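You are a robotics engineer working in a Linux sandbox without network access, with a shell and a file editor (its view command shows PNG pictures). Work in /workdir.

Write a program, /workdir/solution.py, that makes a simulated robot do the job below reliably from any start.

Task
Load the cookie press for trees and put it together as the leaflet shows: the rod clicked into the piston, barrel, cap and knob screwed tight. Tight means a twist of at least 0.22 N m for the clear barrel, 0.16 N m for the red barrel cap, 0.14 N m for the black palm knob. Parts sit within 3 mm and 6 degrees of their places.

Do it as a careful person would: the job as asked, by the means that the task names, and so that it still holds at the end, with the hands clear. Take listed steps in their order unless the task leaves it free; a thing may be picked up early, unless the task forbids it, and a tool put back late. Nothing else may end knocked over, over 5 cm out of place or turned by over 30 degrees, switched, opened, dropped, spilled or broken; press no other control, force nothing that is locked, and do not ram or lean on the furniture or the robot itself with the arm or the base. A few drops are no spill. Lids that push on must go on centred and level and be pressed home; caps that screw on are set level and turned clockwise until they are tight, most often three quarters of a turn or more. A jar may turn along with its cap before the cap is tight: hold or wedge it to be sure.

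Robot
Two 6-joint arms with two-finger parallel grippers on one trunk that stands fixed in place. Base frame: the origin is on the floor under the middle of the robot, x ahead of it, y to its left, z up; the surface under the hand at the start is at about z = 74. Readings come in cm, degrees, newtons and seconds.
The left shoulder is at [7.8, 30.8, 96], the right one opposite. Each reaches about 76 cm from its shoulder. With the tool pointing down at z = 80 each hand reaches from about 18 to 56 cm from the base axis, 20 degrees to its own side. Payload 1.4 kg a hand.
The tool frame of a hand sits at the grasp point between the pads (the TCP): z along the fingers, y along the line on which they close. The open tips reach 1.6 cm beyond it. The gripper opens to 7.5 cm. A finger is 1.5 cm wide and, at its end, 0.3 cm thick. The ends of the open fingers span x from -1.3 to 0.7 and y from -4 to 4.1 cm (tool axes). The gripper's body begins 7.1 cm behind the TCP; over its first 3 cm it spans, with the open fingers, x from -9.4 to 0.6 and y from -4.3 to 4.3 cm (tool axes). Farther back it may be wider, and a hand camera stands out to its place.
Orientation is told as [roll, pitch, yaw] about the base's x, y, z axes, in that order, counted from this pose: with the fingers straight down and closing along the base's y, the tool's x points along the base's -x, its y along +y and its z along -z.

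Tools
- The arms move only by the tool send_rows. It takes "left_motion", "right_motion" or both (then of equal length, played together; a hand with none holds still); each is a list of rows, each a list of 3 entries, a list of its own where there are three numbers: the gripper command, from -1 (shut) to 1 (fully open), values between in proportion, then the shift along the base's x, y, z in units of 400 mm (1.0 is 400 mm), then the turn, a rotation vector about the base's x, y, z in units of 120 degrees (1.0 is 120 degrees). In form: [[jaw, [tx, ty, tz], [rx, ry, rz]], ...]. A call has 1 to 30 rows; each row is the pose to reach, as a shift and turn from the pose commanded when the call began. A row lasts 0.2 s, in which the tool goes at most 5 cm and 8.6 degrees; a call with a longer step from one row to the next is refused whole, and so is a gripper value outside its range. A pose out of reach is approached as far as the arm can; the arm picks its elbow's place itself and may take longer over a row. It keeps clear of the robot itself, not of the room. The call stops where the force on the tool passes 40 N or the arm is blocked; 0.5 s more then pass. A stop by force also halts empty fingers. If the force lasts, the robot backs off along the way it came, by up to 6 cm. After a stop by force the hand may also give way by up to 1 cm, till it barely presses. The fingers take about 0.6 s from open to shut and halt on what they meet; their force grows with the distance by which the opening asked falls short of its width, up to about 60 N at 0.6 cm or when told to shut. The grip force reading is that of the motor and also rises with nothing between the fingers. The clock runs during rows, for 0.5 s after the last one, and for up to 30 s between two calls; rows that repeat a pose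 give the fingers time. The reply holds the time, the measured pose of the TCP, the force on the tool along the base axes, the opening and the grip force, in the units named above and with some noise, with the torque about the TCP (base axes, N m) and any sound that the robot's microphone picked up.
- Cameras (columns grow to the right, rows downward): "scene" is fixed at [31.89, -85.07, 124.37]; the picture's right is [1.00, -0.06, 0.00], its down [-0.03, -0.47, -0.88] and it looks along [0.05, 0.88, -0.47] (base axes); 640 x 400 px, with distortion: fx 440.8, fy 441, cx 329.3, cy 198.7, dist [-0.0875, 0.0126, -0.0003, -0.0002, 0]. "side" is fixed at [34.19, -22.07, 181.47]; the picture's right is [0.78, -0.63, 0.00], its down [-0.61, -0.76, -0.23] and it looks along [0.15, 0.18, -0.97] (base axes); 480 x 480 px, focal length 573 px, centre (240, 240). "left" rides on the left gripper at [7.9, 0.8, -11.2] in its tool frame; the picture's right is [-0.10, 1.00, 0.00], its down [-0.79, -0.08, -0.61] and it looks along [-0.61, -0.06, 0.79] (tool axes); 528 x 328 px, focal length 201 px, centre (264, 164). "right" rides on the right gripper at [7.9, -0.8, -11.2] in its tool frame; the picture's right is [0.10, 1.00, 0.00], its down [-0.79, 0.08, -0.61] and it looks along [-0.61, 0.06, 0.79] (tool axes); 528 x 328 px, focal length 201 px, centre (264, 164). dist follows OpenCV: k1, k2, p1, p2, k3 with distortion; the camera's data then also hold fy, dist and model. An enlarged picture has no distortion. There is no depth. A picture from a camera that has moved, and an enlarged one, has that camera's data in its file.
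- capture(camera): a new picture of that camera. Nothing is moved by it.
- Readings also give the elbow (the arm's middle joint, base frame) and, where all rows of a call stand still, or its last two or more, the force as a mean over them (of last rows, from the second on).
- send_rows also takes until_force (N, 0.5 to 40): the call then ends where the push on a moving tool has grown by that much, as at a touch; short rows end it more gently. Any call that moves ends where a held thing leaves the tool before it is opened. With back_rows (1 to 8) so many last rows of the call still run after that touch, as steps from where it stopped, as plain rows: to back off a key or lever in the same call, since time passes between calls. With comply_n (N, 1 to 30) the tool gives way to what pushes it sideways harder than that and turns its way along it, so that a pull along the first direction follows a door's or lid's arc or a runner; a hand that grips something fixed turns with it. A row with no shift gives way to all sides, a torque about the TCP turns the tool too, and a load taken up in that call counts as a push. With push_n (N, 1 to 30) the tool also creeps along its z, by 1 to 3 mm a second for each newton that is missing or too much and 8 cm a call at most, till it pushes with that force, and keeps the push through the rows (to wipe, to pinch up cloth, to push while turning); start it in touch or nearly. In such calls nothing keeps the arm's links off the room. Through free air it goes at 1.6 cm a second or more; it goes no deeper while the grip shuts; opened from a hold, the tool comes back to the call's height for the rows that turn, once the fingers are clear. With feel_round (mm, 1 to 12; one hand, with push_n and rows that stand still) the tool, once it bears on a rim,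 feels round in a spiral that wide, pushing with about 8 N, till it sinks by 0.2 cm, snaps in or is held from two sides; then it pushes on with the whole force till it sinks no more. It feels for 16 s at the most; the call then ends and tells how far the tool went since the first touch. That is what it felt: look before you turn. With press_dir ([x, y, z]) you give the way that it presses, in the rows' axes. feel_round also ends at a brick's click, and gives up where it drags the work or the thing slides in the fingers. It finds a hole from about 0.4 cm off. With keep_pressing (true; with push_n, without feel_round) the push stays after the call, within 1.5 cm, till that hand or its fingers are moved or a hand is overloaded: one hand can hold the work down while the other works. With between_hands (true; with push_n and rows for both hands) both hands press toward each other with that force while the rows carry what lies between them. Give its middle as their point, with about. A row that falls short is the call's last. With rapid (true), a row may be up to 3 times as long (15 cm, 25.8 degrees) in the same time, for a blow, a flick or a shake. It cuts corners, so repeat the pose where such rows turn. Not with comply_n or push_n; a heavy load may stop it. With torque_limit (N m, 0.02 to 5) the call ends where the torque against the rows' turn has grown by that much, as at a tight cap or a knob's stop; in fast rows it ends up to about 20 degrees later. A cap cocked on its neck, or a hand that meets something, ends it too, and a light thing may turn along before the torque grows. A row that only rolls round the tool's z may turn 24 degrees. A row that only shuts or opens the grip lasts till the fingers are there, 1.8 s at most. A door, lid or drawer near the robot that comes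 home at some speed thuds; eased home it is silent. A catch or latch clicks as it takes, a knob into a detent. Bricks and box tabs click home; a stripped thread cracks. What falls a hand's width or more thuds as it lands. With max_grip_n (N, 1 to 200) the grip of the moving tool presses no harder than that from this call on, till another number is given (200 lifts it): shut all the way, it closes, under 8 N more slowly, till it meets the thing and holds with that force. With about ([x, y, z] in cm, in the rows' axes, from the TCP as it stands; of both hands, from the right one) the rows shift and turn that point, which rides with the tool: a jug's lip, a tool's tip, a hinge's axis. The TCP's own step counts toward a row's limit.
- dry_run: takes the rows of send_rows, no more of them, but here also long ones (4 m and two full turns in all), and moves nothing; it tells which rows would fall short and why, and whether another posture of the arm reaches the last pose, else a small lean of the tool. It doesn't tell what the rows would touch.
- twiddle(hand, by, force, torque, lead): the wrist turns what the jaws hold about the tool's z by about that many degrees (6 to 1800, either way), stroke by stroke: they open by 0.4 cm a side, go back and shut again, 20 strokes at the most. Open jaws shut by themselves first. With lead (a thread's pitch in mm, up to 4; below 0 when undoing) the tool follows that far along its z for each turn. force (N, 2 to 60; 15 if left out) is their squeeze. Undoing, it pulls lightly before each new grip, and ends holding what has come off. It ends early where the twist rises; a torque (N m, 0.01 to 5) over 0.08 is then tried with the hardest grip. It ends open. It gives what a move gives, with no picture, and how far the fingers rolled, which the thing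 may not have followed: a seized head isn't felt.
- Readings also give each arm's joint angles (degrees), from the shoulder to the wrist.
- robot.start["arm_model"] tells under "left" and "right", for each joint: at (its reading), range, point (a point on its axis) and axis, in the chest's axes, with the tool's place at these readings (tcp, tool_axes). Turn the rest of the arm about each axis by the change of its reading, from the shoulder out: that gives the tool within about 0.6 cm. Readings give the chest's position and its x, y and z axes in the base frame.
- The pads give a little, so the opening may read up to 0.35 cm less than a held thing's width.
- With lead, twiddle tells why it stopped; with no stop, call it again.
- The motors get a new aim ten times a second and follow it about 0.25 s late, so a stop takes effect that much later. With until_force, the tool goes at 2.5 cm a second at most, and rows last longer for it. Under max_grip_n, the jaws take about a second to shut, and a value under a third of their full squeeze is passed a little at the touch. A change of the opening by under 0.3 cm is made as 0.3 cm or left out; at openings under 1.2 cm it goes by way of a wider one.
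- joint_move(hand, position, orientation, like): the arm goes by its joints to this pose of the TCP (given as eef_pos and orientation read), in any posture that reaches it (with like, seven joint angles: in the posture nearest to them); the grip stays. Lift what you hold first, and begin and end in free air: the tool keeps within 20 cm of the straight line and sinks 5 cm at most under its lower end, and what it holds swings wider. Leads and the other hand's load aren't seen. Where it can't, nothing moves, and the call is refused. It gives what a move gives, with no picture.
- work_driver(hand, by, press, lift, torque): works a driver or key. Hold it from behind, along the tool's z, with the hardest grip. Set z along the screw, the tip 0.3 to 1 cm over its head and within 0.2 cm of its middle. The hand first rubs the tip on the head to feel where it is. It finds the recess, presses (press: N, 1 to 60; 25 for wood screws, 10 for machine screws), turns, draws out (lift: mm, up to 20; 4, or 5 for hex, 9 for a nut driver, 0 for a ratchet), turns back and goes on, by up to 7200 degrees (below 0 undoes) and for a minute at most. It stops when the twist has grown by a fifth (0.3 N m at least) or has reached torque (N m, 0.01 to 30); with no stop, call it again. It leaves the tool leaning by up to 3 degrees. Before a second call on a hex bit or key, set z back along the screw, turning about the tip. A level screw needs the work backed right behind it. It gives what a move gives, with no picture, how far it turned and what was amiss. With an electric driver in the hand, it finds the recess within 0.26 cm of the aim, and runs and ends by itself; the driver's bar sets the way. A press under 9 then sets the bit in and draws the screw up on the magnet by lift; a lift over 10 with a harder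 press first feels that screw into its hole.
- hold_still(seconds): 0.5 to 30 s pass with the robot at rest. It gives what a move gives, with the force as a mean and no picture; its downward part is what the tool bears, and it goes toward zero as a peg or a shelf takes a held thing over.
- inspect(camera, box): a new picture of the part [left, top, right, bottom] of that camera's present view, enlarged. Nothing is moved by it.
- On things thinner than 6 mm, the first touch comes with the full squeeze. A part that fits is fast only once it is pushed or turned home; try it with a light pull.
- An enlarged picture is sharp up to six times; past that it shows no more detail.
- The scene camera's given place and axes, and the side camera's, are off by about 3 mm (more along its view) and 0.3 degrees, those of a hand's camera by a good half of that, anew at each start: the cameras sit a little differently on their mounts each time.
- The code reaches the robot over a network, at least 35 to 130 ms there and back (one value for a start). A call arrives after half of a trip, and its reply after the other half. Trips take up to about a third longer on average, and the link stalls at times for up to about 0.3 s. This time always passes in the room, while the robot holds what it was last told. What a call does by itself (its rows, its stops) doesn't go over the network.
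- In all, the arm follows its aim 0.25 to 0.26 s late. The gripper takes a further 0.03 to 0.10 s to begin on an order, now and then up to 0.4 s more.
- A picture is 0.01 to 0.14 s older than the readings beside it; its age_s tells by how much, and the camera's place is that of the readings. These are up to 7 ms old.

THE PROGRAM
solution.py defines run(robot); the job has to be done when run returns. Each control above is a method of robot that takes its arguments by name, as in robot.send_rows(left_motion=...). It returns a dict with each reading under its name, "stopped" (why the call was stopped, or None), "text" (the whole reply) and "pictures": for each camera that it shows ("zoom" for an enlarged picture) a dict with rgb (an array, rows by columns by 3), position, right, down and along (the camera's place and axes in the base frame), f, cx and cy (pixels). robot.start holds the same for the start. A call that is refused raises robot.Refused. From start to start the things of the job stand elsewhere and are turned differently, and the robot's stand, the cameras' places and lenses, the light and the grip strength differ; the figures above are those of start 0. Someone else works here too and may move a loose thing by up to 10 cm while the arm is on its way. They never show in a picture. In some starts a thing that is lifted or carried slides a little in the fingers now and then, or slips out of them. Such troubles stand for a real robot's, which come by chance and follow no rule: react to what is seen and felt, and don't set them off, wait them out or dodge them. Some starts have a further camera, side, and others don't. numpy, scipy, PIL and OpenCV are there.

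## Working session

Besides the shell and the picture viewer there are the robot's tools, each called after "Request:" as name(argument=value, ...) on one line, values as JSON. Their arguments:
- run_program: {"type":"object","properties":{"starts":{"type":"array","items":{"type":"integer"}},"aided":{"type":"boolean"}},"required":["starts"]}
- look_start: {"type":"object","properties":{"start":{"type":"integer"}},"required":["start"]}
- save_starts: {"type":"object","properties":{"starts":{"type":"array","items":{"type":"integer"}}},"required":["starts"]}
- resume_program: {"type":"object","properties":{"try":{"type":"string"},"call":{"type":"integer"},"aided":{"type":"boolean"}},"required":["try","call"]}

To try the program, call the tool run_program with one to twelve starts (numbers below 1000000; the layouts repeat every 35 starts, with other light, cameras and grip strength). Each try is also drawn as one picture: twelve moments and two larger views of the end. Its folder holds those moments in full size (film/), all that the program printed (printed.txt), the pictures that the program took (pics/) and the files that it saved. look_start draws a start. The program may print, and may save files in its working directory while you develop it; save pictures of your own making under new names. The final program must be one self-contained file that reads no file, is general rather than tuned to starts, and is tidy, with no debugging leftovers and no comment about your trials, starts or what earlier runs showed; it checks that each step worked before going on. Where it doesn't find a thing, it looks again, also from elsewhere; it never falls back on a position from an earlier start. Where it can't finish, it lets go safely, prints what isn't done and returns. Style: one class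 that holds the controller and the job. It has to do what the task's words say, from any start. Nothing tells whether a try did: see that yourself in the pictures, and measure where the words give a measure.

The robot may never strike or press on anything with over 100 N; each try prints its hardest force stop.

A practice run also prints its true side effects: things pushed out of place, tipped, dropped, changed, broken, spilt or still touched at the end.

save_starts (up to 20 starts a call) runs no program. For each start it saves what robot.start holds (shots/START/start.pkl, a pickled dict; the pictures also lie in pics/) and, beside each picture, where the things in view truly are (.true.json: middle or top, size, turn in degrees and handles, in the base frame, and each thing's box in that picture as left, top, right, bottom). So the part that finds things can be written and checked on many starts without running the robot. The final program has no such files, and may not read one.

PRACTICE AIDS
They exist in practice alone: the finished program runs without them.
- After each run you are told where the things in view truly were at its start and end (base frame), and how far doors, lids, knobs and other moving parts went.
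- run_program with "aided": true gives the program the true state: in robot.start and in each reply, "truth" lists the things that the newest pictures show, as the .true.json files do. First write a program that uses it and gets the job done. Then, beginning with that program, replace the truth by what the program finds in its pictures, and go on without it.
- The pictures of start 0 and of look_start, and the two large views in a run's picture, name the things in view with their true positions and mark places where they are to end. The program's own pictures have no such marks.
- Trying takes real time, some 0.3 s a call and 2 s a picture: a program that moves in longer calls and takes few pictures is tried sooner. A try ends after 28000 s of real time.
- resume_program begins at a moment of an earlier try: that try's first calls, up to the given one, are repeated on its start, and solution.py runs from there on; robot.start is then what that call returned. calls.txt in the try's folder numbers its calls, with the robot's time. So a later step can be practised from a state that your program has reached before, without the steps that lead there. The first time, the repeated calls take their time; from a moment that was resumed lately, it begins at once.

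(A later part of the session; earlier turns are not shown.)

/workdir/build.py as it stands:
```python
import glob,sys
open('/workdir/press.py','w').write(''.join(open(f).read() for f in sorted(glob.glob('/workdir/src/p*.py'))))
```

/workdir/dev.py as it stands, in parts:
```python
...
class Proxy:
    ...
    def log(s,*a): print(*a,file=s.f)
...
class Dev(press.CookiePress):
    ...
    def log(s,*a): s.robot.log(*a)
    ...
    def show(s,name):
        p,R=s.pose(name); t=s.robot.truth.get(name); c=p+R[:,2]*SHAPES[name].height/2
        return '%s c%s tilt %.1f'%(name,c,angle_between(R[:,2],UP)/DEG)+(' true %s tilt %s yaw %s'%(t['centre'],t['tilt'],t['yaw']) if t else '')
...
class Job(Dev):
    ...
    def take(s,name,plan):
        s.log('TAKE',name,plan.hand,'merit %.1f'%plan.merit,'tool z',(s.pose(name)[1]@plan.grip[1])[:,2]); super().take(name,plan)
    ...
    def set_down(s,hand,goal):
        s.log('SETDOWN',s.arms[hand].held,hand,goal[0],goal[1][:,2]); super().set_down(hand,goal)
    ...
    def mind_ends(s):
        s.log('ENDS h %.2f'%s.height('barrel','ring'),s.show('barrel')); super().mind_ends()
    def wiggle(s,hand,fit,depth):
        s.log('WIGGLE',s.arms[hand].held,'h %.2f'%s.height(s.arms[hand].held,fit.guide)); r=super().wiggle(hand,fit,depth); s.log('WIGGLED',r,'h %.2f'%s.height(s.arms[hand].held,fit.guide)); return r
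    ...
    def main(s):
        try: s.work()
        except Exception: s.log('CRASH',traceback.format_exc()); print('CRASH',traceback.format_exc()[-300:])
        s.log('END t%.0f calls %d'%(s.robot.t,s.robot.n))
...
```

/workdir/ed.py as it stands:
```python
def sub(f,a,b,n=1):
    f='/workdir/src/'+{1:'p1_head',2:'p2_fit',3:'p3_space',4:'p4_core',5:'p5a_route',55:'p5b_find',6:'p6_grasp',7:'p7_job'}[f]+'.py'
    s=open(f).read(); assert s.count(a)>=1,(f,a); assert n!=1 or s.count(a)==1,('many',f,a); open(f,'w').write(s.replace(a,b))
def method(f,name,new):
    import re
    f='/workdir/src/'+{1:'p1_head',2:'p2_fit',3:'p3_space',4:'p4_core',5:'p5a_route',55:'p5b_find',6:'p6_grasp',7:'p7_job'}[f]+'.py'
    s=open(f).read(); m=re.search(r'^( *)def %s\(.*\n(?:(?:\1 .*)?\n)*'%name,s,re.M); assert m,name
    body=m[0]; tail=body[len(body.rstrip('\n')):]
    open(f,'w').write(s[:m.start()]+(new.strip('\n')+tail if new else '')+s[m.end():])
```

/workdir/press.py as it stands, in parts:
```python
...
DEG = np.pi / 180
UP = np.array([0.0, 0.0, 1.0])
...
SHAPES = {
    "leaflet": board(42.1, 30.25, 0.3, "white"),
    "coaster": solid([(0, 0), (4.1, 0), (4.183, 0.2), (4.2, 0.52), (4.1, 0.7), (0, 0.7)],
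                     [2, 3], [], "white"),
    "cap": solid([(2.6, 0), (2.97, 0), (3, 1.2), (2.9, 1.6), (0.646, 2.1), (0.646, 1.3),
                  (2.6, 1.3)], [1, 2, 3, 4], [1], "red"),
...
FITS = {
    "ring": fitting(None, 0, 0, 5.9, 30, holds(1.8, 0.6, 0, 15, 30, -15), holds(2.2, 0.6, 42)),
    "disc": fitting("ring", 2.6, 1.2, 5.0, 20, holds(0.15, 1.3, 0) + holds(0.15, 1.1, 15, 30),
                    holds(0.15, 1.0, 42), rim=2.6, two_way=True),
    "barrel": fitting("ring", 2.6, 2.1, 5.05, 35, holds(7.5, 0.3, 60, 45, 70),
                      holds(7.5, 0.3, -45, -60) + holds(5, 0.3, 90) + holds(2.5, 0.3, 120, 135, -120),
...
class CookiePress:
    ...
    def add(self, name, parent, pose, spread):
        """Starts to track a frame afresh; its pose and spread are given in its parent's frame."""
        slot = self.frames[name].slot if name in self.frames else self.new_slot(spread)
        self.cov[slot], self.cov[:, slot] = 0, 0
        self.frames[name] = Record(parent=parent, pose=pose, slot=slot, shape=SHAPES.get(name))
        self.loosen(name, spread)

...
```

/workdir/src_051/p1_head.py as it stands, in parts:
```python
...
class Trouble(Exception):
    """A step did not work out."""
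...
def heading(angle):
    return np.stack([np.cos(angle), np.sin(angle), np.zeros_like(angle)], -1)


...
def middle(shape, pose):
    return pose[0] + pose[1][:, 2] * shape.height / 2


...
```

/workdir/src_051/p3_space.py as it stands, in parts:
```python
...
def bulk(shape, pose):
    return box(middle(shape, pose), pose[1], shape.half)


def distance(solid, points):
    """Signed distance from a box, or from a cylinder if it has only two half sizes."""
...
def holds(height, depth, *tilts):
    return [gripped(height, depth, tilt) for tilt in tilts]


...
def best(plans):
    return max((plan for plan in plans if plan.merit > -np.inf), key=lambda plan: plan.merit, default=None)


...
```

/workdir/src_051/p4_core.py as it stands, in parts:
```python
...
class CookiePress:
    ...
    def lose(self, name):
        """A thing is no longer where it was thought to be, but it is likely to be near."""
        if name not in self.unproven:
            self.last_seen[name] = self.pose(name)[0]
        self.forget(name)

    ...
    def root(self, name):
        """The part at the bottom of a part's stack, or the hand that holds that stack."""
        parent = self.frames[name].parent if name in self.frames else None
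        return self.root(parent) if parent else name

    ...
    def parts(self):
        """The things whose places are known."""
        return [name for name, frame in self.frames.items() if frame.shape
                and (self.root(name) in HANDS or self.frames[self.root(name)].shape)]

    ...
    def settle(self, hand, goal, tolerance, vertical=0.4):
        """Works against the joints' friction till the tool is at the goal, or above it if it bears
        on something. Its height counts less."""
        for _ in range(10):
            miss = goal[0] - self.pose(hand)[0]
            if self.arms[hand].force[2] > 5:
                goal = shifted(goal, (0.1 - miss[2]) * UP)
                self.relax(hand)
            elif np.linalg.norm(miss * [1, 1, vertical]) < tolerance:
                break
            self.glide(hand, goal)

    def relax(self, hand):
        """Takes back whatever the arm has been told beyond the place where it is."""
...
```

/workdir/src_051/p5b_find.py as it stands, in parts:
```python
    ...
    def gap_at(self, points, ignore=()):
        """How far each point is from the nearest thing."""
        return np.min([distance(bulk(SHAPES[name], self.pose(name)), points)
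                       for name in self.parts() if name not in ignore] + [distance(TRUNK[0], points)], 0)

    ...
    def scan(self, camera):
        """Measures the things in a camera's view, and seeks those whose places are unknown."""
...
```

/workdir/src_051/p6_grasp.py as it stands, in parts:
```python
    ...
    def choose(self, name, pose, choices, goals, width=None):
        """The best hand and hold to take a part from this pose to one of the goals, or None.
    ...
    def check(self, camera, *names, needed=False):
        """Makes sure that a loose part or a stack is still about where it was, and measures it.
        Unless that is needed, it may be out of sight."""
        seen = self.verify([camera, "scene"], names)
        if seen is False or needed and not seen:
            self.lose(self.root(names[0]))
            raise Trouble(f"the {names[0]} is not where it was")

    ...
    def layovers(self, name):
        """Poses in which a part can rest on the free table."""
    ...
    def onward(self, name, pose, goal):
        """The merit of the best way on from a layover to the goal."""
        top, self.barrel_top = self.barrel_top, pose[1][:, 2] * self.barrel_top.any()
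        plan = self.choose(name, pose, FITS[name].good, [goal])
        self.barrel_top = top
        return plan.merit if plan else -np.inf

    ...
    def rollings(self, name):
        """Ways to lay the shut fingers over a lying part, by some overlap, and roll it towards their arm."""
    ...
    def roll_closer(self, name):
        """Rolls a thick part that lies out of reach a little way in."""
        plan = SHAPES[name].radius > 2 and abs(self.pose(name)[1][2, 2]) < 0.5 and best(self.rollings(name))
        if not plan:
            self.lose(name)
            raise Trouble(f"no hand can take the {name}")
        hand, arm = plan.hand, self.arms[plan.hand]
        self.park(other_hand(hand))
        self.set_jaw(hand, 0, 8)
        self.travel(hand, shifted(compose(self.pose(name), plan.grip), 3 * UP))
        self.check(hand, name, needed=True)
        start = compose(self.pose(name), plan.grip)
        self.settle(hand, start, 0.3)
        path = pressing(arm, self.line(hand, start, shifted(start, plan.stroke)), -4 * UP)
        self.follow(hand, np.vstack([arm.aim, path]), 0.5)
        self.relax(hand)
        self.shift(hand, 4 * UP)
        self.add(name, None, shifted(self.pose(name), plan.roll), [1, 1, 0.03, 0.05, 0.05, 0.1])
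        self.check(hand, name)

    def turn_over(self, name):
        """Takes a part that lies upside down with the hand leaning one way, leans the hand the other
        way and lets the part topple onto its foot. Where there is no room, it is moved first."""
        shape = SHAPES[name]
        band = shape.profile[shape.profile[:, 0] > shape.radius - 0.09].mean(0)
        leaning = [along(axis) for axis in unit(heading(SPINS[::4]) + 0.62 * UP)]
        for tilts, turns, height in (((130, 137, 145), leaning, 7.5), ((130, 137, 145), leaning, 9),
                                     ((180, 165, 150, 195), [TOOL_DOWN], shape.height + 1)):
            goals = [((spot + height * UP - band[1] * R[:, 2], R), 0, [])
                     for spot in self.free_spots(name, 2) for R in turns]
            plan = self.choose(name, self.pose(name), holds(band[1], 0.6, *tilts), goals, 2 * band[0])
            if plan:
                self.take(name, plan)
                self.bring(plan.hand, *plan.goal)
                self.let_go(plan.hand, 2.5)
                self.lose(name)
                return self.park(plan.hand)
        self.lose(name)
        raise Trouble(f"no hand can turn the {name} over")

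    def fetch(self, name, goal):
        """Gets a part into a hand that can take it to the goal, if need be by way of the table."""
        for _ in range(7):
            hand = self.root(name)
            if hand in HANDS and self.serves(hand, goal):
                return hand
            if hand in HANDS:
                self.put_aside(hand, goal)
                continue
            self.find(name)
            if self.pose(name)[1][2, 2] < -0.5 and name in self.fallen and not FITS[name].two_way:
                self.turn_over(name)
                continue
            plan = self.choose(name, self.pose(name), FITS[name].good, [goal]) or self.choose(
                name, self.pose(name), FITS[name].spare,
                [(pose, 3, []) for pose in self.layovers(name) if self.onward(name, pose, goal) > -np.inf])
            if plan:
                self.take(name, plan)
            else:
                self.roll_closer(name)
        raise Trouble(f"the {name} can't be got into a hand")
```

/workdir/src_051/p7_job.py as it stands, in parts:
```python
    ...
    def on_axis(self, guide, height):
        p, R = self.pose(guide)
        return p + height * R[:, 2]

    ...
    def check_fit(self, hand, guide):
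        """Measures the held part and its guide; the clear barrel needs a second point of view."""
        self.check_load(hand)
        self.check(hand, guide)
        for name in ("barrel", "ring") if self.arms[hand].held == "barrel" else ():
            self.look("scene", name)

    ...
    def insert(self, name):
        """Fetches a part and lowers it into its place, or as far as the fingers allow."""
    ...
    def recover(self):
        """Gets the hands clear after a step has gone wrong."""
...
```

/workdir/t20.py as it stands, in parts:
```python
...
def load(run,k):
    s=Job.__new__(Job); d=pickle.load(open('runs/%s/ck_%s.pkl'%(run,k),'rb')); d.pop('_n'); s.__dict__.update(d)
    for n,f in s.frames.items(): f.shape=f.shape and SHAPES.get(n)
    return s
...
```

View /workdir/runs/052_start53/film.png

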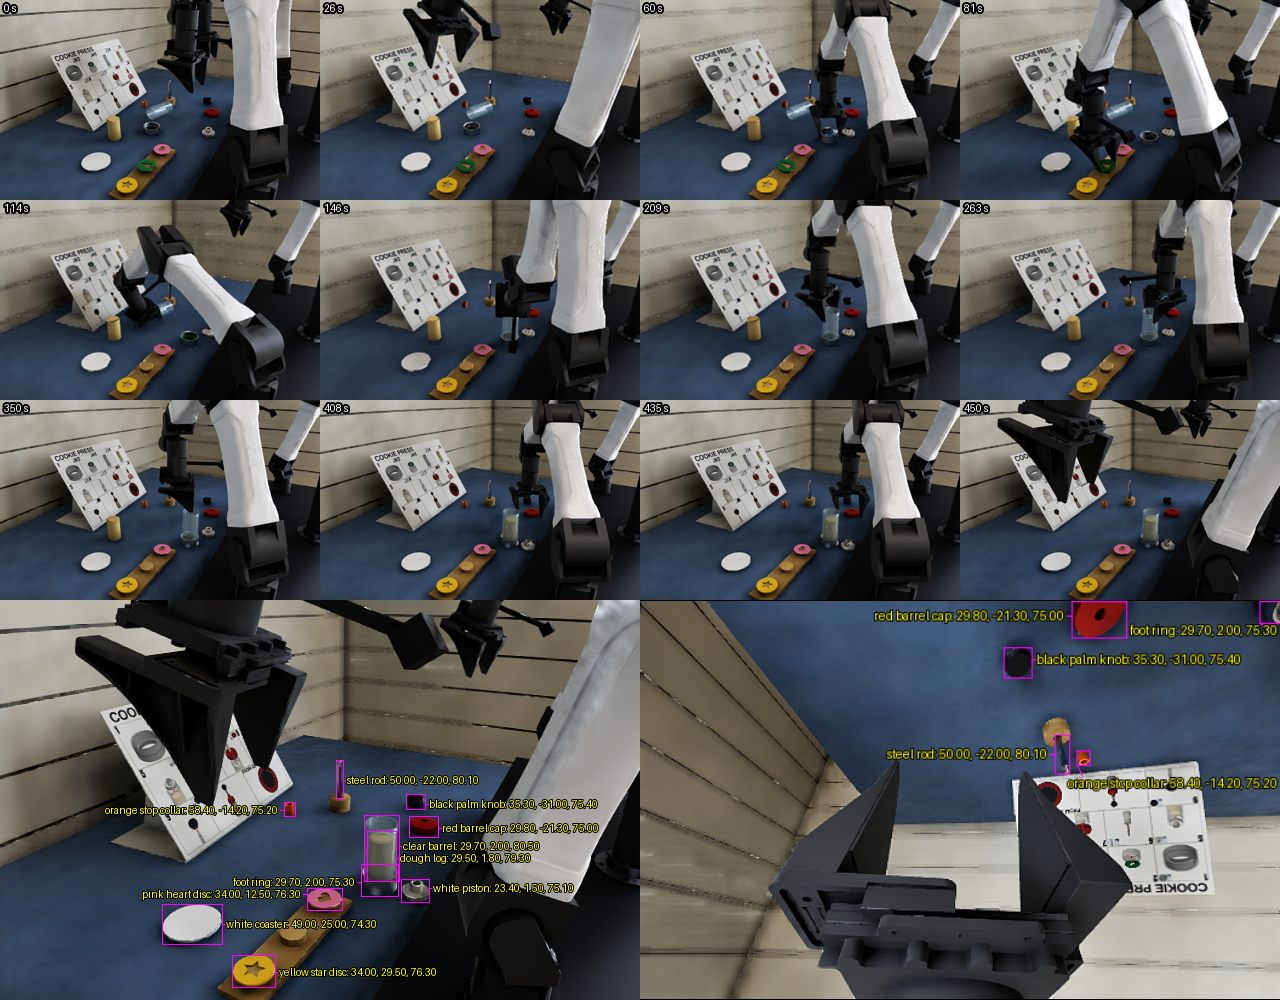

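```bash
cd /workdir && awk '/SOUND miss/{f=1} f' runs/052_start52/log.txt | grep -v STALE | head -48 | cut -c1-190; grep -h "SOUND miss" runs/052_*/log.txt | cut -c1-30 | tr '\n' ';'; sed -n 1,94p src/p3_space.py; cat res.py
```

```text
SOUND miss 0.16 sigma 0.22 barrel c[29.44 -4.03 81.47] tilt 1.0 ring c[29.08 -3.04 75.33] tilt 0.2
SOUNDED barrel c[29.49 -4.11 81.62] tilt 0.7 ring c[29.08 -3.04 75.33] tilt 0.2
#107 t125 send l n3 j-1.00 d[ 0.1  -0.21  1.32]  p [28.79, -4.46, 85.91] F [0.6, -0.4, -0.1] T [0.02, 0.11, 0.01] w 5.0 g 32.7  
  @108 scene barrel sup 0.83 sur 6 m1.0 sh0.8 d[ 0.05 -0.08  0.1 ] r[-0.93 -0.36 -0.05] barrel c[29.2  -3.79 82.12] tilt 1.5 0.11s
#109 t126 send l n2 j-1.00 d[-0.18  0.82  0.42]  p [28.7, -3.75, 86.42] F [0.6, -1.6, -0.1] T [0.06, 0.06, 0.02] w 5.0 g 33.5  
  @110 left  barrel sup 0.76 sur 1 m1.0 sh0.8 d[-0.01  0.03  0.  ] r[ 0.55  0.1  -0.03] barrel c[29.15 -3.27 82.73] tilt 0.4 0.09s
  @111 scene ring sup 0.87 sur 0 m1.0 sh0.8 d[ 0.01 -0.02  0.  ] r[-0.07 -0.03  0.  ] ring c[29.08 -3.06 75.34] tilt 0.2 0.08s
  @112 scene barrel sup 0.80 sur 14 m1.0 sh0.8 d[-0.15 -0.08 -0.1 ] r[-0.64 -0.14 -0.15] barrel c[29.   -3.27 82.61] tilt 0.2 0.09s
  @113 scene ring sup 0.87 sur 0 m1.0 sh0.8 d[ 0.   -0.01  0.  ] r[-0.04 -0.02  0.  ] ring c[29.08 -3.06 75.34] tilt 0.1 0.03s
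#114 t128 send l n2 j-1.00 d[ 0.08  0.21 -0.47]  p [28.78, -3.61, 86.23] F [-0.3, -1.2, -0.8] T [-0.02, 0.01, 0.05] w 5.0 g 33.5  
  @115 left  barrel sup 0.76 sur 1 m1.0 sh0.8 d[-0.01  0.02  0.02] r[0.39 0.14 0.  ] barrel c[29.14 -3.11 82.44] tilt 0.1 0.08s
  @116 left  ring sup 0.63 sur 4 m1.0 sh0.5 d[-0.03 -0.11  0.06] r[-0.53  0.11  0.01] ring c[29.07 -3.07 75.35] tilt 0.1 0.07s
  @117 scene barrel sup 0.79 sur 9 m1.0 sh0.8 d[ 0.   -0.09  0.05] r[-0.87 -0.29 -0.01] barrel c[29.12 -3.03 82.38] tilt 0.5 0.11s
  @118 scene ring sup 0.88 sur 0 m1.0 sh0.8 d[0.01 0.   0.  ] r[ 0.03 -0.02  0.  ] ring c[29.08 -3.09 75.36] tilt 0.1 0.08s
#119 t130 send l n2 j-1.00 d[-0.02 -0.08 -0.27]  p [28.72, -3.61, 85.96] F [-1.1, 0.2, 0.3] T [-0.04, 0.06, 0.01] w 5.0 g 33.3  
#120 t131 send l n2 j-1.00 d[ 0.01 -0.13  0.13]  p [28.73, -3.66, 85.97] F [-0.4, 0.3, -0.2] T [-0.03, -0.03, 0.01] w 5.0 g 33.2  
#121 t132 send l n2 j-1.00 d[-0.   -0.08  0.12]  p [28.75, -3.76, 86.0] F [-0.4, 0.4, -0.7] T [-0.06, -0.02, -0.02] w 5.0 g 33.1  
#122 t133 send l n4 j-1.00 d[-0.04  0.02 -0.86]  p [28.8, -3.88, 85.48] F [0.7, 1.5, 1.3] T [0.04, 0.0, -0.02] w 5.0 g 33.1  
#123 t134 send l n3 j-1.00 d[-0.09  0.14 -0.34]  p [28.9, -3.98, 85.45] F [0.5, 0.6, 1.6] T [0.05, 0.06, -0.06] w 5.0 g 33.5  
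#124 t136 send l n3 j-1.00 d[-0.2   0.23 -0.31]  p [28.82, -3.91, 85.45] F [1.4, -0.7, 1.0] T [-0.03, 0.02, 0.02] w 5.0 g 33.2  
#125 t137 send l n3 j-1.00 d[-0.12  0.16 -0.31]  p [28.84, -3.86, 85.41] F [-0.6, 0.4, 3.6] T [0.01, 0.0, 0.0] w 5.0 g 33.2  
#126 t138 send l n3 j-1.00 d[-0.14  0.11 -0.27]  p [28.87, -3.81, 85.42] F [-0.5, -1.7, -0.2] T [0.09, -0.03, 0.05] w 5.0 g 33.1  
#127 t139 send l n3 j-1.00 d[-0.18  0.06 -0.28]  p [28.76, -3.99, 85.4] F [-0.7, 3.7, 2.7] T [0.0, -0.03, -0.02] w 5.0 g 33.0  
#128 t140 send l n3 j-1.00 d[-0.07  0.24 -0.26]  p [28.83, -3.91, 85.38] F [-0.8, 1.3, 1.9] T [0.0, -0.05, 0.01] w 5.0 g 32.6  
#129 t142 send l n3 j-1.00 d[-0.14  0.15 -0.24]  p [28.79, -3.93, 85.36] F [0.0, 2.6, 2.9] T [0.01, -0.05, 0.02] w 5.0 g 33.7  
#130 t143 send l n3 j-1.00 d[-0.1   0.17 -0.22]  p [28.78, -3.92, 85.37] F [0.2, -0.5, 1.8] T [-0.06, -0.06, 0.0] w 5.0 g 33.6  
#131 t144 send l n3 j-1.00 d[-0.09  0.16 -0.23]  p [28.79, -3.94, 85.37] F [-0.3, -0.6, 0.4] T [-0.12, -0.05, 0.01] w 5.0 g 33.6  
#132 t145 send l n3 j-1.00 d[-0.1   0.18 -0.23]  p [28.89, -3.83, 85.37] F [-0.6, -0.5, 2.7] T [-0.02, -0.1, -0.01] w 5.0 g 33.3  
#133 t146 send l n3 j-1.00 d[-0.21  0.07 -0.23]  p [28.7, -3.91, 85.33] F [1.8, -1.4, 1.9] T [-0.06, -0.08, -0.02] w 5.0 g 33.7  
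#134 t148 send l n2 j-1.00 d[-0.02  0.15 -0.19]  p [28.71, -3.92, 85.31] F [-0.2, -0.3, 3.7] T [-0.03, 0.0, -0.02] w 5.0 g 32.7  
#135 t148 send l n2 j-1.00 d[-0.03  0.16 -0.17]  p [28.78, -3.88, 85.34] F [-0.4, 0.1, 4.6] T [-0.05, -0.05, 0.04] w 5.0 g 33.3  
#136 t150 send l n3 j-1.00 d[-0.79  1.1  -1.38]  p [28.68, -3.92, 85.28] F [0.7, -1.1, 5.2] T [-0.23, -0.08, -0.02] w 5.0 g 33.2  
#137 t151 send l n4 j-1.00 d[ 1.98 -2.93  4.23]  p [28.8, -3.95, 85.5] F [-0.7, 0.0, -1.3] T [-0.09, -0.05, 0.0] w 5.0 g 33.1  
  @138 left  barrel sup 0.73 sur 1 m1.0 sh0.8 d[-0.01 -0.    0.01] r[0.21 0.22 0.02] barrel c[29.21 -3.41 81.59] tilt 0.4 0.09s
  @139 left  ring sup 0.57 sur 2 m1.0 sh0.6 d[-0.1  -0.12 -0.  ] r[-0.27  0.12 -0.11] ring c[29.08 -3.12 75.36] tilt 0.1 0.08s
  @140 scene barrel sup 0.78 sur 3 m1.0 sh0.8 d[ 0.03 -0.03 -0.01] r[ 0.33 -0.25 -0.1 ] barrel c[29.31 -3.38 81.56] tilt 0.7 0.11s
  @141 scene ring sup 0.84 sur 2 m1.0 sh0.5 d[ 0.01 -0.05 -0.  ] r[0.08 0.01 0.01] ring c[29.11 -3.16 75.36] tilt 0.1 0.06s
ENDS h 2.52 barrel c[29.31 -3.4  81.57] tilt 0.7
#142 t153 send l n2 j0.87 d[0. 0. 0.]  p [28.76, -3.98, 85.49] F [-0.1, -0.1, 0.2] T [-0.01, -0.02, -0.02] w 7.0 g 0.1  
#143 t157 send l n5 j0.87 d[-2.28  5.67  3.31]  p [26.35, 1.66, 88.56] F [0.5, -1.5, -0.3] T [0.02, -0.04, 0.02] w 7.0 g 0.0  
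#144 t158 send l n2 j0.88 d[0. 0. 0.]  p [26.37, 1.67, 88.55] F [-0.1, -1.0, 0.0] T [0.0, 0.02, 0.02] w 7.0 g 0.0  
#145 t161 send l n12 j0.88 d[ 2.58 -5.91  1.52]  p [29.0, -4.26, 90.43] F [1.0, -0.2, 1.4] T [0.01, 0.02, 0.0] w 7.0 g 0.0  
  @146 left  barrel sup 0.44 sur 4 m0.7 sh0.9 REJECT d[ 0.09 -0.19 -0.11] r[ 0.69 -0.17  0.05] barrel c[29.12 -3.15 81.18] tilt 0.1 0.13s
  @147 left  barrel sup 0.59 sur 13 m0.7 sh1.0 REJECT d[-0.44  0.45 -0.17] r[-1.04 -3.5   0.13] barrel c[29.12 -3.15 81.18] tilt 0.1 0.13s
  @148 scene barrel sup 0.49 sur 9 m1.0 sh0.7 REJECT d[-0.15  0.47  0.07] r[-0.01 -3.06  0.57] barrel c[29.12 -3.15 81.18] tilt 0.1 0.10s
  @149 left  barrel sup 0.71 sur 9 m0.7 sh1.0 d[-0.53  0.5   0.19] r[-2.34 -3.66  0.02] barrel c[28.19 -2.37 81.3 ] tilt 3.9 0.11s
#150 t163 send l n3 j0.88 d[-0.62  0.65 -1.21]  p [28.29, -3.43, 88.83] F [3.0, -1.8, 0.3] T [0.0, 0.05, -0.02] w 7.0 g 0.1  
#151 t164 send l n3 j0.88 d[ 0.07 -0.26 -2.4 ]  p [28.46, -3.77, 86.81] F [0.5, 0.2, 1.2] T [0.02, -0.03, 0.0] w 7.0 g 0.0  
SOUND miss 0.20 sigma 0.22 bar;SOUND miss -0.03 sigma 0.22 ba;SOUND miss -0.10 sigma 0.30 ba;SOUND miss 0.06 sigma 0.16 bar;SOUND miss 0.16 sigma 0.22 bar;SOUND miss 0.05 sigma 0.21 bar;SOUND miss -0.02 sigma 0.18 ba;SOUND miss 0.10 sigma 0.15 bar;SOUND miss 0.12 sigma 0.21 bar;SOUND miss -0.07 sigma 0.13 ba;SOUND miss 0.08 sigma 0.16 bar;SOUND miss 0.07 sigma 0.14 bar;SOUND miss 0.11 sigma 0.23 bar;
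# ---------------------------------------------------------------- room to move

def hand_spheres(opening):
    """Spheres (x, y, z, radius) that fill the gripper, in the tool's frame."""
    spheres = [(x, y, -8.3, 1.3) for x in (-8.2, -5.6, -3.2, -0.6) for y in (-4, -2, 0, 2, 4)]
    spheres += [(x, y, -6.3, 0.9) for x in (-8.5, -0.2) for y in (-2.4, -1.2, 0, 1.2, 2.4)]
    spheres += [(-4.4, 0, z, 3.3) for z in (-11.5, -14, -16.6, -19)]
    spheres += [(x, 0, -12, 1) for x in (0, 2, 4, 6)] + [(8.9, y, -11.9, 1.6) for y in (-0.6, 0.6)]
    for z in (1.45, 0.8, 0, -1, -2, -3, -4, -5, -6.5):
        back = np.interp(z, [-5, -4, -2, 0, TIP], [-9.5, -6.8, -3.8, -2, -0.5])
        r = np.interp(z, [-5, TIP], [1.1, 0.15])
        for x in np.linspace(back + r, 0.7 - r, int(2 - back / 1.4)):
            spheres += [(x, side * (opening / 2 + r), z, r) for side in (1, -1)]
    return np.array(spheres)


def grounding(p, R, opening):
    """How far tool poses are raised to keep the fingertips just off the table."""
    corners = np.array([(x, side * opening / 2, TIP) for x in (-0.5, 0.7) for side in (1, -1)])
    return np.clip(TABLE_Z + 0.15 - p[..., 2] - (R[..., 2, :] @ corners.T).min(-1), 0, 0.9)


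def way_out(R):
    """The steepest way up on which the fingers of a tool so turned keep to their planes."""
    return unit(UP - R[..., 1] * R[..., 2:, 1])


def body_spheres(shape, pose):
    """Small spheres all round a body."""
    rim = (shape.radius - 0.3) * heading(np.arange(10) * np.pi / 5)
    heights = np.linspace(0.15, shape.height - 0.15, int(2 + shape.height / 2))
    points = (rim + heights[:, None, None] * UP).reshape(-1, 3)
    return np.c_[points @ pose[1].T + pose[0], np.full(len(points), 0.3)]


def read_spheres(arm, angles, carried):
    """Centres and radii of the spheres on the tool and along the links, for many joint readings,
    as the robot believes them to be."""
    chain = linkage(arm, angles)
    _, shoulder, elbow, knuckle, wrist, _ = np.moveaxis(chain.points, -2, 0)
    bow, motor = np.cross(unit(knuckle - elbow), chain.axes[:, 1]), chain.axes[:, 4]
    links = [elbow + share * (knuckle - elbow) for share in np.linspace(0, 1, 6)]
    links += [link + offset * bow for link, offset in zip(links, (6, 3.8, 2.2))]
    links += [elbow + share * (shoulder - elbow) for share in (0.4, 0.6)]
    links += [wrist + 6.5 * motor, wrist + 9.5 * motor + 2 * unit(knuckle - wrist)]
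    centres = np.concatenate([chain.p[:, None] + carried[:, :3] @ chain.R.transpose(0, 2, 1),
                              np.stack(links, 1)], 1)
    return centres, np.r_[carried[:, 3], [4.3] * len(links)]


def arm_spheres(arm, angles, carried):
    """The same spheres where they truly are."""
    centres, radii = read_spheres(arm, angles + joint_errors(arm, angles)[0], carried)
    return (centres - arm.foot) @ turn(arm.error[21:]).T + arm.foot + arm.error[18:21], radii


def gaps_to(spheres, centres, radii):
    """The least gap between the spheres of an arm that stands and each of many sets of spheres."""
    gaps = []
    for alike in (spheres[1] < 2, spheres[1] >= 2):
        apart, nearest = cKDTree(spheres[0][0, alike]).query(centres, distance_upper_bound=14)
        gaps.append((apart - np.r_[spheres[1][alike], 0][nearest] - radii).min(1))
    return np.minimum(*gaps)


def box(centre, axes, half):
    return Record(centre=np.array(centre, float), axes=axes, half=np.array(half, float))


def bulk(shape, pose):
    return box(middle(shape, pose), pose[1], shape.half)


def distance(solid, points):
    """Signed distance from a box, or from a cylinder if it has only two half sizes."""
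    local = abs((points - solid.centre) @ solid.axes)
    if len(solid.half) == 2:
        local = np.stack([np.hypot(local[..., 0], local[..., 1]), local[..., 2]], -1)
    over = local - solid.half
    return np.sqrt((np.maximum(over, 0) ** 2).sum(-1)) + np.minimum(over.max(-1), 0)


def least_gaps(solid, centres, radii):
    """The least gap, up to 5 cm, between a solid and each of many sets of spheres."""
    near = np.square(centres - solid.centre).sum(-1) < (np.linalg.norm(solid.half) + 5 + radii) ** 2
    gaps = np.full(near.shape, 5.0)
    gaps[near] = distance(solid, centres[near]) - radii[near.nonzero()[1]]
    return gaps.min(1)


# The robot keeps its hands out of these parts of itself.
TRUNK = [box([0, 0, 82.7], np.eye(3), [17, 43.7, 3.5]), box([0, 0, 90], np.eye(3), [7, 7, 70])]
PEDESTALS = [box([6, y, 94], np.eye(3), [6.5, 9]) for y in (-30, 30)]
import sys
run,k,until=sys.argv[1:4]; extra=sys.argv[4] if len(sys.argv)>4 else ''
open('/workdir/solution.py','w').write('''import sys; sys.path.insert(0,'/workdir')
from dev import *
def run(robot):
    s=Job.resume(robot,'/workdir/runs/%s/ck_%s.pkl'); s.until=%s
    for k,v in dict(unproven={},random=np.random.default_rng(0),variety=0,site=s.pose('ring')[0] if 'ring' in s.frames else None).items(): s.__dict__.setdefault(k,v)
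    %s
    s.main()
'''%(run,k,until,extra))
import re
print(re.search(r'CHECKPOINT %s call \d+'%k,open('/workdir/runs/%s/log.txt'%run).read())[0])
```

```bash
cd /workdir && cat > e2.py <<'EOF'
from ed import *
sub(6,'''        """Rolls a thick part that lies out of reach a little way in."""
        plan = SHAPES[name].radius > 2 and abs(self.pose(name)[1][2, 2]) < 0.5 and best(self.rollings(name))
        if not plan:
            self.lose(name)
            raise Trouble(f"no hand can take the {name}")
''','''        """Rolls a thick part that lies out of reach a little way in. False if that can't be done."""
        plan = SHAPES[name].radius > 2 and abs(self.pose(name)[1][2, 2]) < 0.5 and best(self.rollings(name))
        if not plan:
            return False
''')
sub(6,'''[1, 1, 0.03, 0.05, 0.05, 0.1])
        self.check(hand, name)
''','''[1, 1, 0.03, 0.05, 0.05, 0.1])
        self.check(hand, name)
        return True

    def removal(self, name, place):
        """A plan to carry a loose part, or the press as far as it is built, well away from a place."""
        stack, choices, width = self.stack(name), FITS[name].spare, FITS[name].width
        for handle, height in (("barrel", 7.5), ("cap", 0.6)):
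            if handle != name and handle in stack:
                choices, width = holds(self.height(handle, name) + height, 0.3, 70, 62), FITS[handle].width
        plans = (self.choose(name, self.pose(name), choices, [(pose, 3, stack)], width)
                 for pose in self.layovers(name) if np.linalg.norm((pose[0] - place)[:2]) > 12)
        return next(filter(None, plans), None)

    def make_way(self, name):
        """Carries off the part that most hinders the hands from taking this one."""
        place = middle(SHAPES[name], self.pose(name))
        room = {other: min(distance(bulk(SHAPES[part], self.pose(part)), place + rise * UP) - rise / 2
                           for part in self.stack(other) for rise in (0, 8))
                for other in self.parts() if other in FITS and other == self.root(other) not in (name, "rod")}
        for other in sorted(room, key=room.get):
            plan = room[other] < 7 and self.removal(other, place)
            if plan:
                self.take(other, plan)
                self.set_down(plan.hand, plan.goal[0])
                self.site = self.pose("ring")[0] if other == "ring" else self.site
                raise Trouble(f"the {other} was in the way to the {name}")
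        self.lose(name)
        raise Trouble(f"no hand can take the {name}")
''')
sub(6,'''            else:
                self.roll_closer(name)
''','''            elif not self.roll_closer(name):
                self.make_way(name)
''')
sub(7,'''            self.relax(hand)
            self.check_fit(hand, "ring")
            self.mind_ends()
''','''            self.relax(hand)
            if self.height(name, "ring") > FITS[name].seat + 0.27:
                self.wiggle(hand, FITS[name], FITS[name].seat + 0.2)
            self.check_fit(hand, "ring")
            self.mind_ends()
''')
EOF
python e2.py && python build.py && cat t20.py | head -30
cat > t30.py <<'EOF'
from dev import *
import t20,sys
from multiprocessing import Pool
def one(a):
    run,k,name=a; out=[]
    for ang in range(0,360,60):
        s=t20.load(run,k); p=s.pose('ring')[0]; r=SHAPES[name].radius+3+1.0
        q=np.r_[(p+r*heading(np.array(ang*DEG)))[:2],74]
        if s.gap_at(q+UP,s.stack('ring')+[name])<SHAPES[name].radius+.3: out.append('--'); continue
        s.add(name,None,(q,np.eye(3)),[.1,.1,.02,.002,.002,.02])
        fit=FITS[name]
        def can():
            depth = fit.seat if fit.rim is None else max(fit.seat, fit.rim - SHAPES[name].height + 1)
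            goal = ((s.on_axis(fit.guide, depth), np.eye(3)), fit.entry + 2.5 - depth,[part for part in s.stack("ring") if part != "rod"])
            return s.choose(name,s.pose(name),fit.good,[goal]) or s.choose(name,s.pose(name),fit.spare,[(pose, 3, []) for pose in s.layovers(name) if s.onward(name, pose, goal) > -np.inf])
        if can(): out.append('ok'); continue
        got=[]
        s.take=lambda o,pl:got.append((o,pl))
        def sd(h,g): s.frames[got[-1][0]].pose=g
        s.set_down=sd; t=time.time()
        try: s.make_way(name)
        except Trouble as e: pass
        if not got: out.append('NONE'); continue
        o,pl=got[0]; nxt='cap' if k<8 else 'knob'
        out.append('%s:%s%.0f>%s,%s%s'%(o,pl.hand[0],pl.merit,np.round(pl.goal[0][0][:2]),'ok' if can() else 'STILL',''))
    return a,out
if __name__=='__main__':
    jobs=[('052_start%d'%n,k,name) for n in (50,51,52,54,55,56,57) for k,name in ((5,'piston'),(7,'cap'),(8,'collar'),(9,'knob'))]
    for a,o in Pool(8).imap(one,jobs): print(a[0][-2:],a[2],*o,sep=' | ')
EOF
time python t30.py 2>&1 | tail -40
```

```text
import sys,pickle
from dev import *
def load(run,k):
    s=Job.__new__(Job); d=pickle.load(open('runs/%s/ck_%s.pkl'%(run,k),'rb')); d.pop('_n'); s.__dict__.update(d)
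    for n,f in s.frames.items(): f.shape=f.shape and SHAPES.get(n)
    return s
if __name__=='__main__':
    s=load('048_start47',8)
    for n in s.parts(): print(n,s.frames[n].parent,s.pose(n)[0])
    name='cap'; screw=THREADS[name]
    for hand in HANDS:
        arm=s.arms[hand]; print(hand,arm.foot,arm.read[0],arm.held,arm.opening,arm.error[18:])
        s.variety=0
        stack=s.stack(name)
        m=lambda sh:s.merits(hand,s.facing(hand,name,sh),screw.grip,FULL_OPENING,0,stack)
        show=lambda a:''.join('#' if x else '.' for x in a)
        print('free ',show(m(0)>-np.inf)); print('doors',show(m(s.headroom(name)*UP)>-np.inf))
        for rise,pull in screw.hoists:
            hoist=rise*UP-pull*s.facing(hand,name)[1][:,0]
            aloft=m(hoist)>-np.inf
            turning=arm_spheres(arm,joint_readings(arm,*s.grips(hand,name,SPINS,hoist))[0],hand_spheres(FITS[name].width+2))
            L=list(s.steadyings(other_hand(hand),screw,hoist))
            print(rise,pull,show(aloft),'gap %.1f'%s.gap_at(s.pose("ring")[0]+np.linspace(rise*UP,hoist,4),stack).min(),[ (round(st[1]/DEG),int((aloft&(gaps_to(sp,*turning)>1)).sum()),int((aloft&(gaps_to(sp,*turning)>0)).sum())) for _,st,sp in L])
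50 | piston | ok | -- | -- | ring:l10>[35. -8.],ok | -- | ok
50 | cap | ok | -- | -- | ring:l10>[35. -8.],ok | -- | ok
50 | collar | ok | ok | ok | ok | ok | ok
50 | knob | ok | ok | -- | ok | ok | ok
51 | piston | ok | -- | ok | ring:l11>[31. -4.],ok | ok | ok
51 | cap | -- | -- | ok | ring:r10>[29. -6.],ok | ok | ok
51 | collar | ok | -- | ok | ring:r10>[35. -6.],ok | ok | ok
51 | knob | ok | -- | ok | ring:r10>[31. -4.],ok | ok | ok
52 | piston | ok | ok | -- | ring:l10>[35. -2.],ok | ok | --
52 | cap | ok | ok | ok | ring:l10>[34.  3.],ok | ok | --
52 | collar | ok | ok | ok | ring:l10>[34.  3.],ok | ok | --
52 | knob | ok | ok | ok | ring:l10>[35. -2.],ok | ok | ok
54 | piston | ok | ok | ok | ok | ok | ok
54 | cap | ok | ok | ok | ring:r10>[34. 13.],ok | ok | ok
54 | collar | ok | ok | ok | ok | ok | ok
54 | knob | ok | ok | ok | ring:l10>[ 29. -12.],ok | ok | ok
55 | piston | ok | ok | ok | ring:r10>[29. 11.],ok | ok | ok
55 | cap | ok | ok | ok | ring:l10>[33. -4.],ok | ok | ok
55 | collar | ok | ok | ok | ring:r10>[29. 11.],ok | ok | ok
55 | knob | ok | ok | ok | ring:l10>[32. -9.],ok | ok | ok
56 | piston | ok | ok | ok | ring:r10>[29. -9.],ok | ok | ok
56 | cap | -- | ok | ok | ring:r10>[29. -5.],ok | ok | ok
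56 | collar | ok | ok | ok | ring:r10>[34. -3.],ok | ok | ok
56 | knob | ok | ok | ok | ring:r10>[29. -5.],ok | ok | ok
57 | piston | ok | ok | ok | ring:l10>[36.  1.],ok | ok | ok
57 | cap | ok | ok | ok | ring:l10>[33. -4.],ok | ok | ok
57 | collar | ok | ok | ok | ring:l10>[35.  1.],ok | ok | ok
57 | knob | ok | ok | ok | ring:l10>[33. -4.],STILL | ok | ok
real	0m51.893s
user	1m39.572s
sys	0m1.339s
```

```bash
cd /workdir && cat > solution.py <<'EOF'
import sys; sys.path.insert(0,'/workdir')
from dev import *
class Stress(Job):
    def attempt(s,title,step,*a):
        k=s.__dict__.get('k',0); odd=int(abs(s.robot.start['left_eef_pos'][0])*100)%2
        def shove():
            s.scan('scene'); pl=s.removal('ring',s.pose('ring')[0]-[6,0,0]); s.log('REMOVAL',pl and pl.goal[0][0])
            if pl: s.take('ring',pl); s.set_down(pl.hand,pl.goal[0]); s.site=s.pose('ring')[0]; s.log('REMOVED',s.show('ring'))
        if k in ((5,8),(7,9))[odd]:
            try: shove()
            except Trouble as e: s.log('TROUBLE in shove',e,traceback.format_exc()[-600:]); s.recover()
        return super().attempt(title,step,*a)
def run(robot):
    Stress(robot).main()
EOF
```

```text
(no output)
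```

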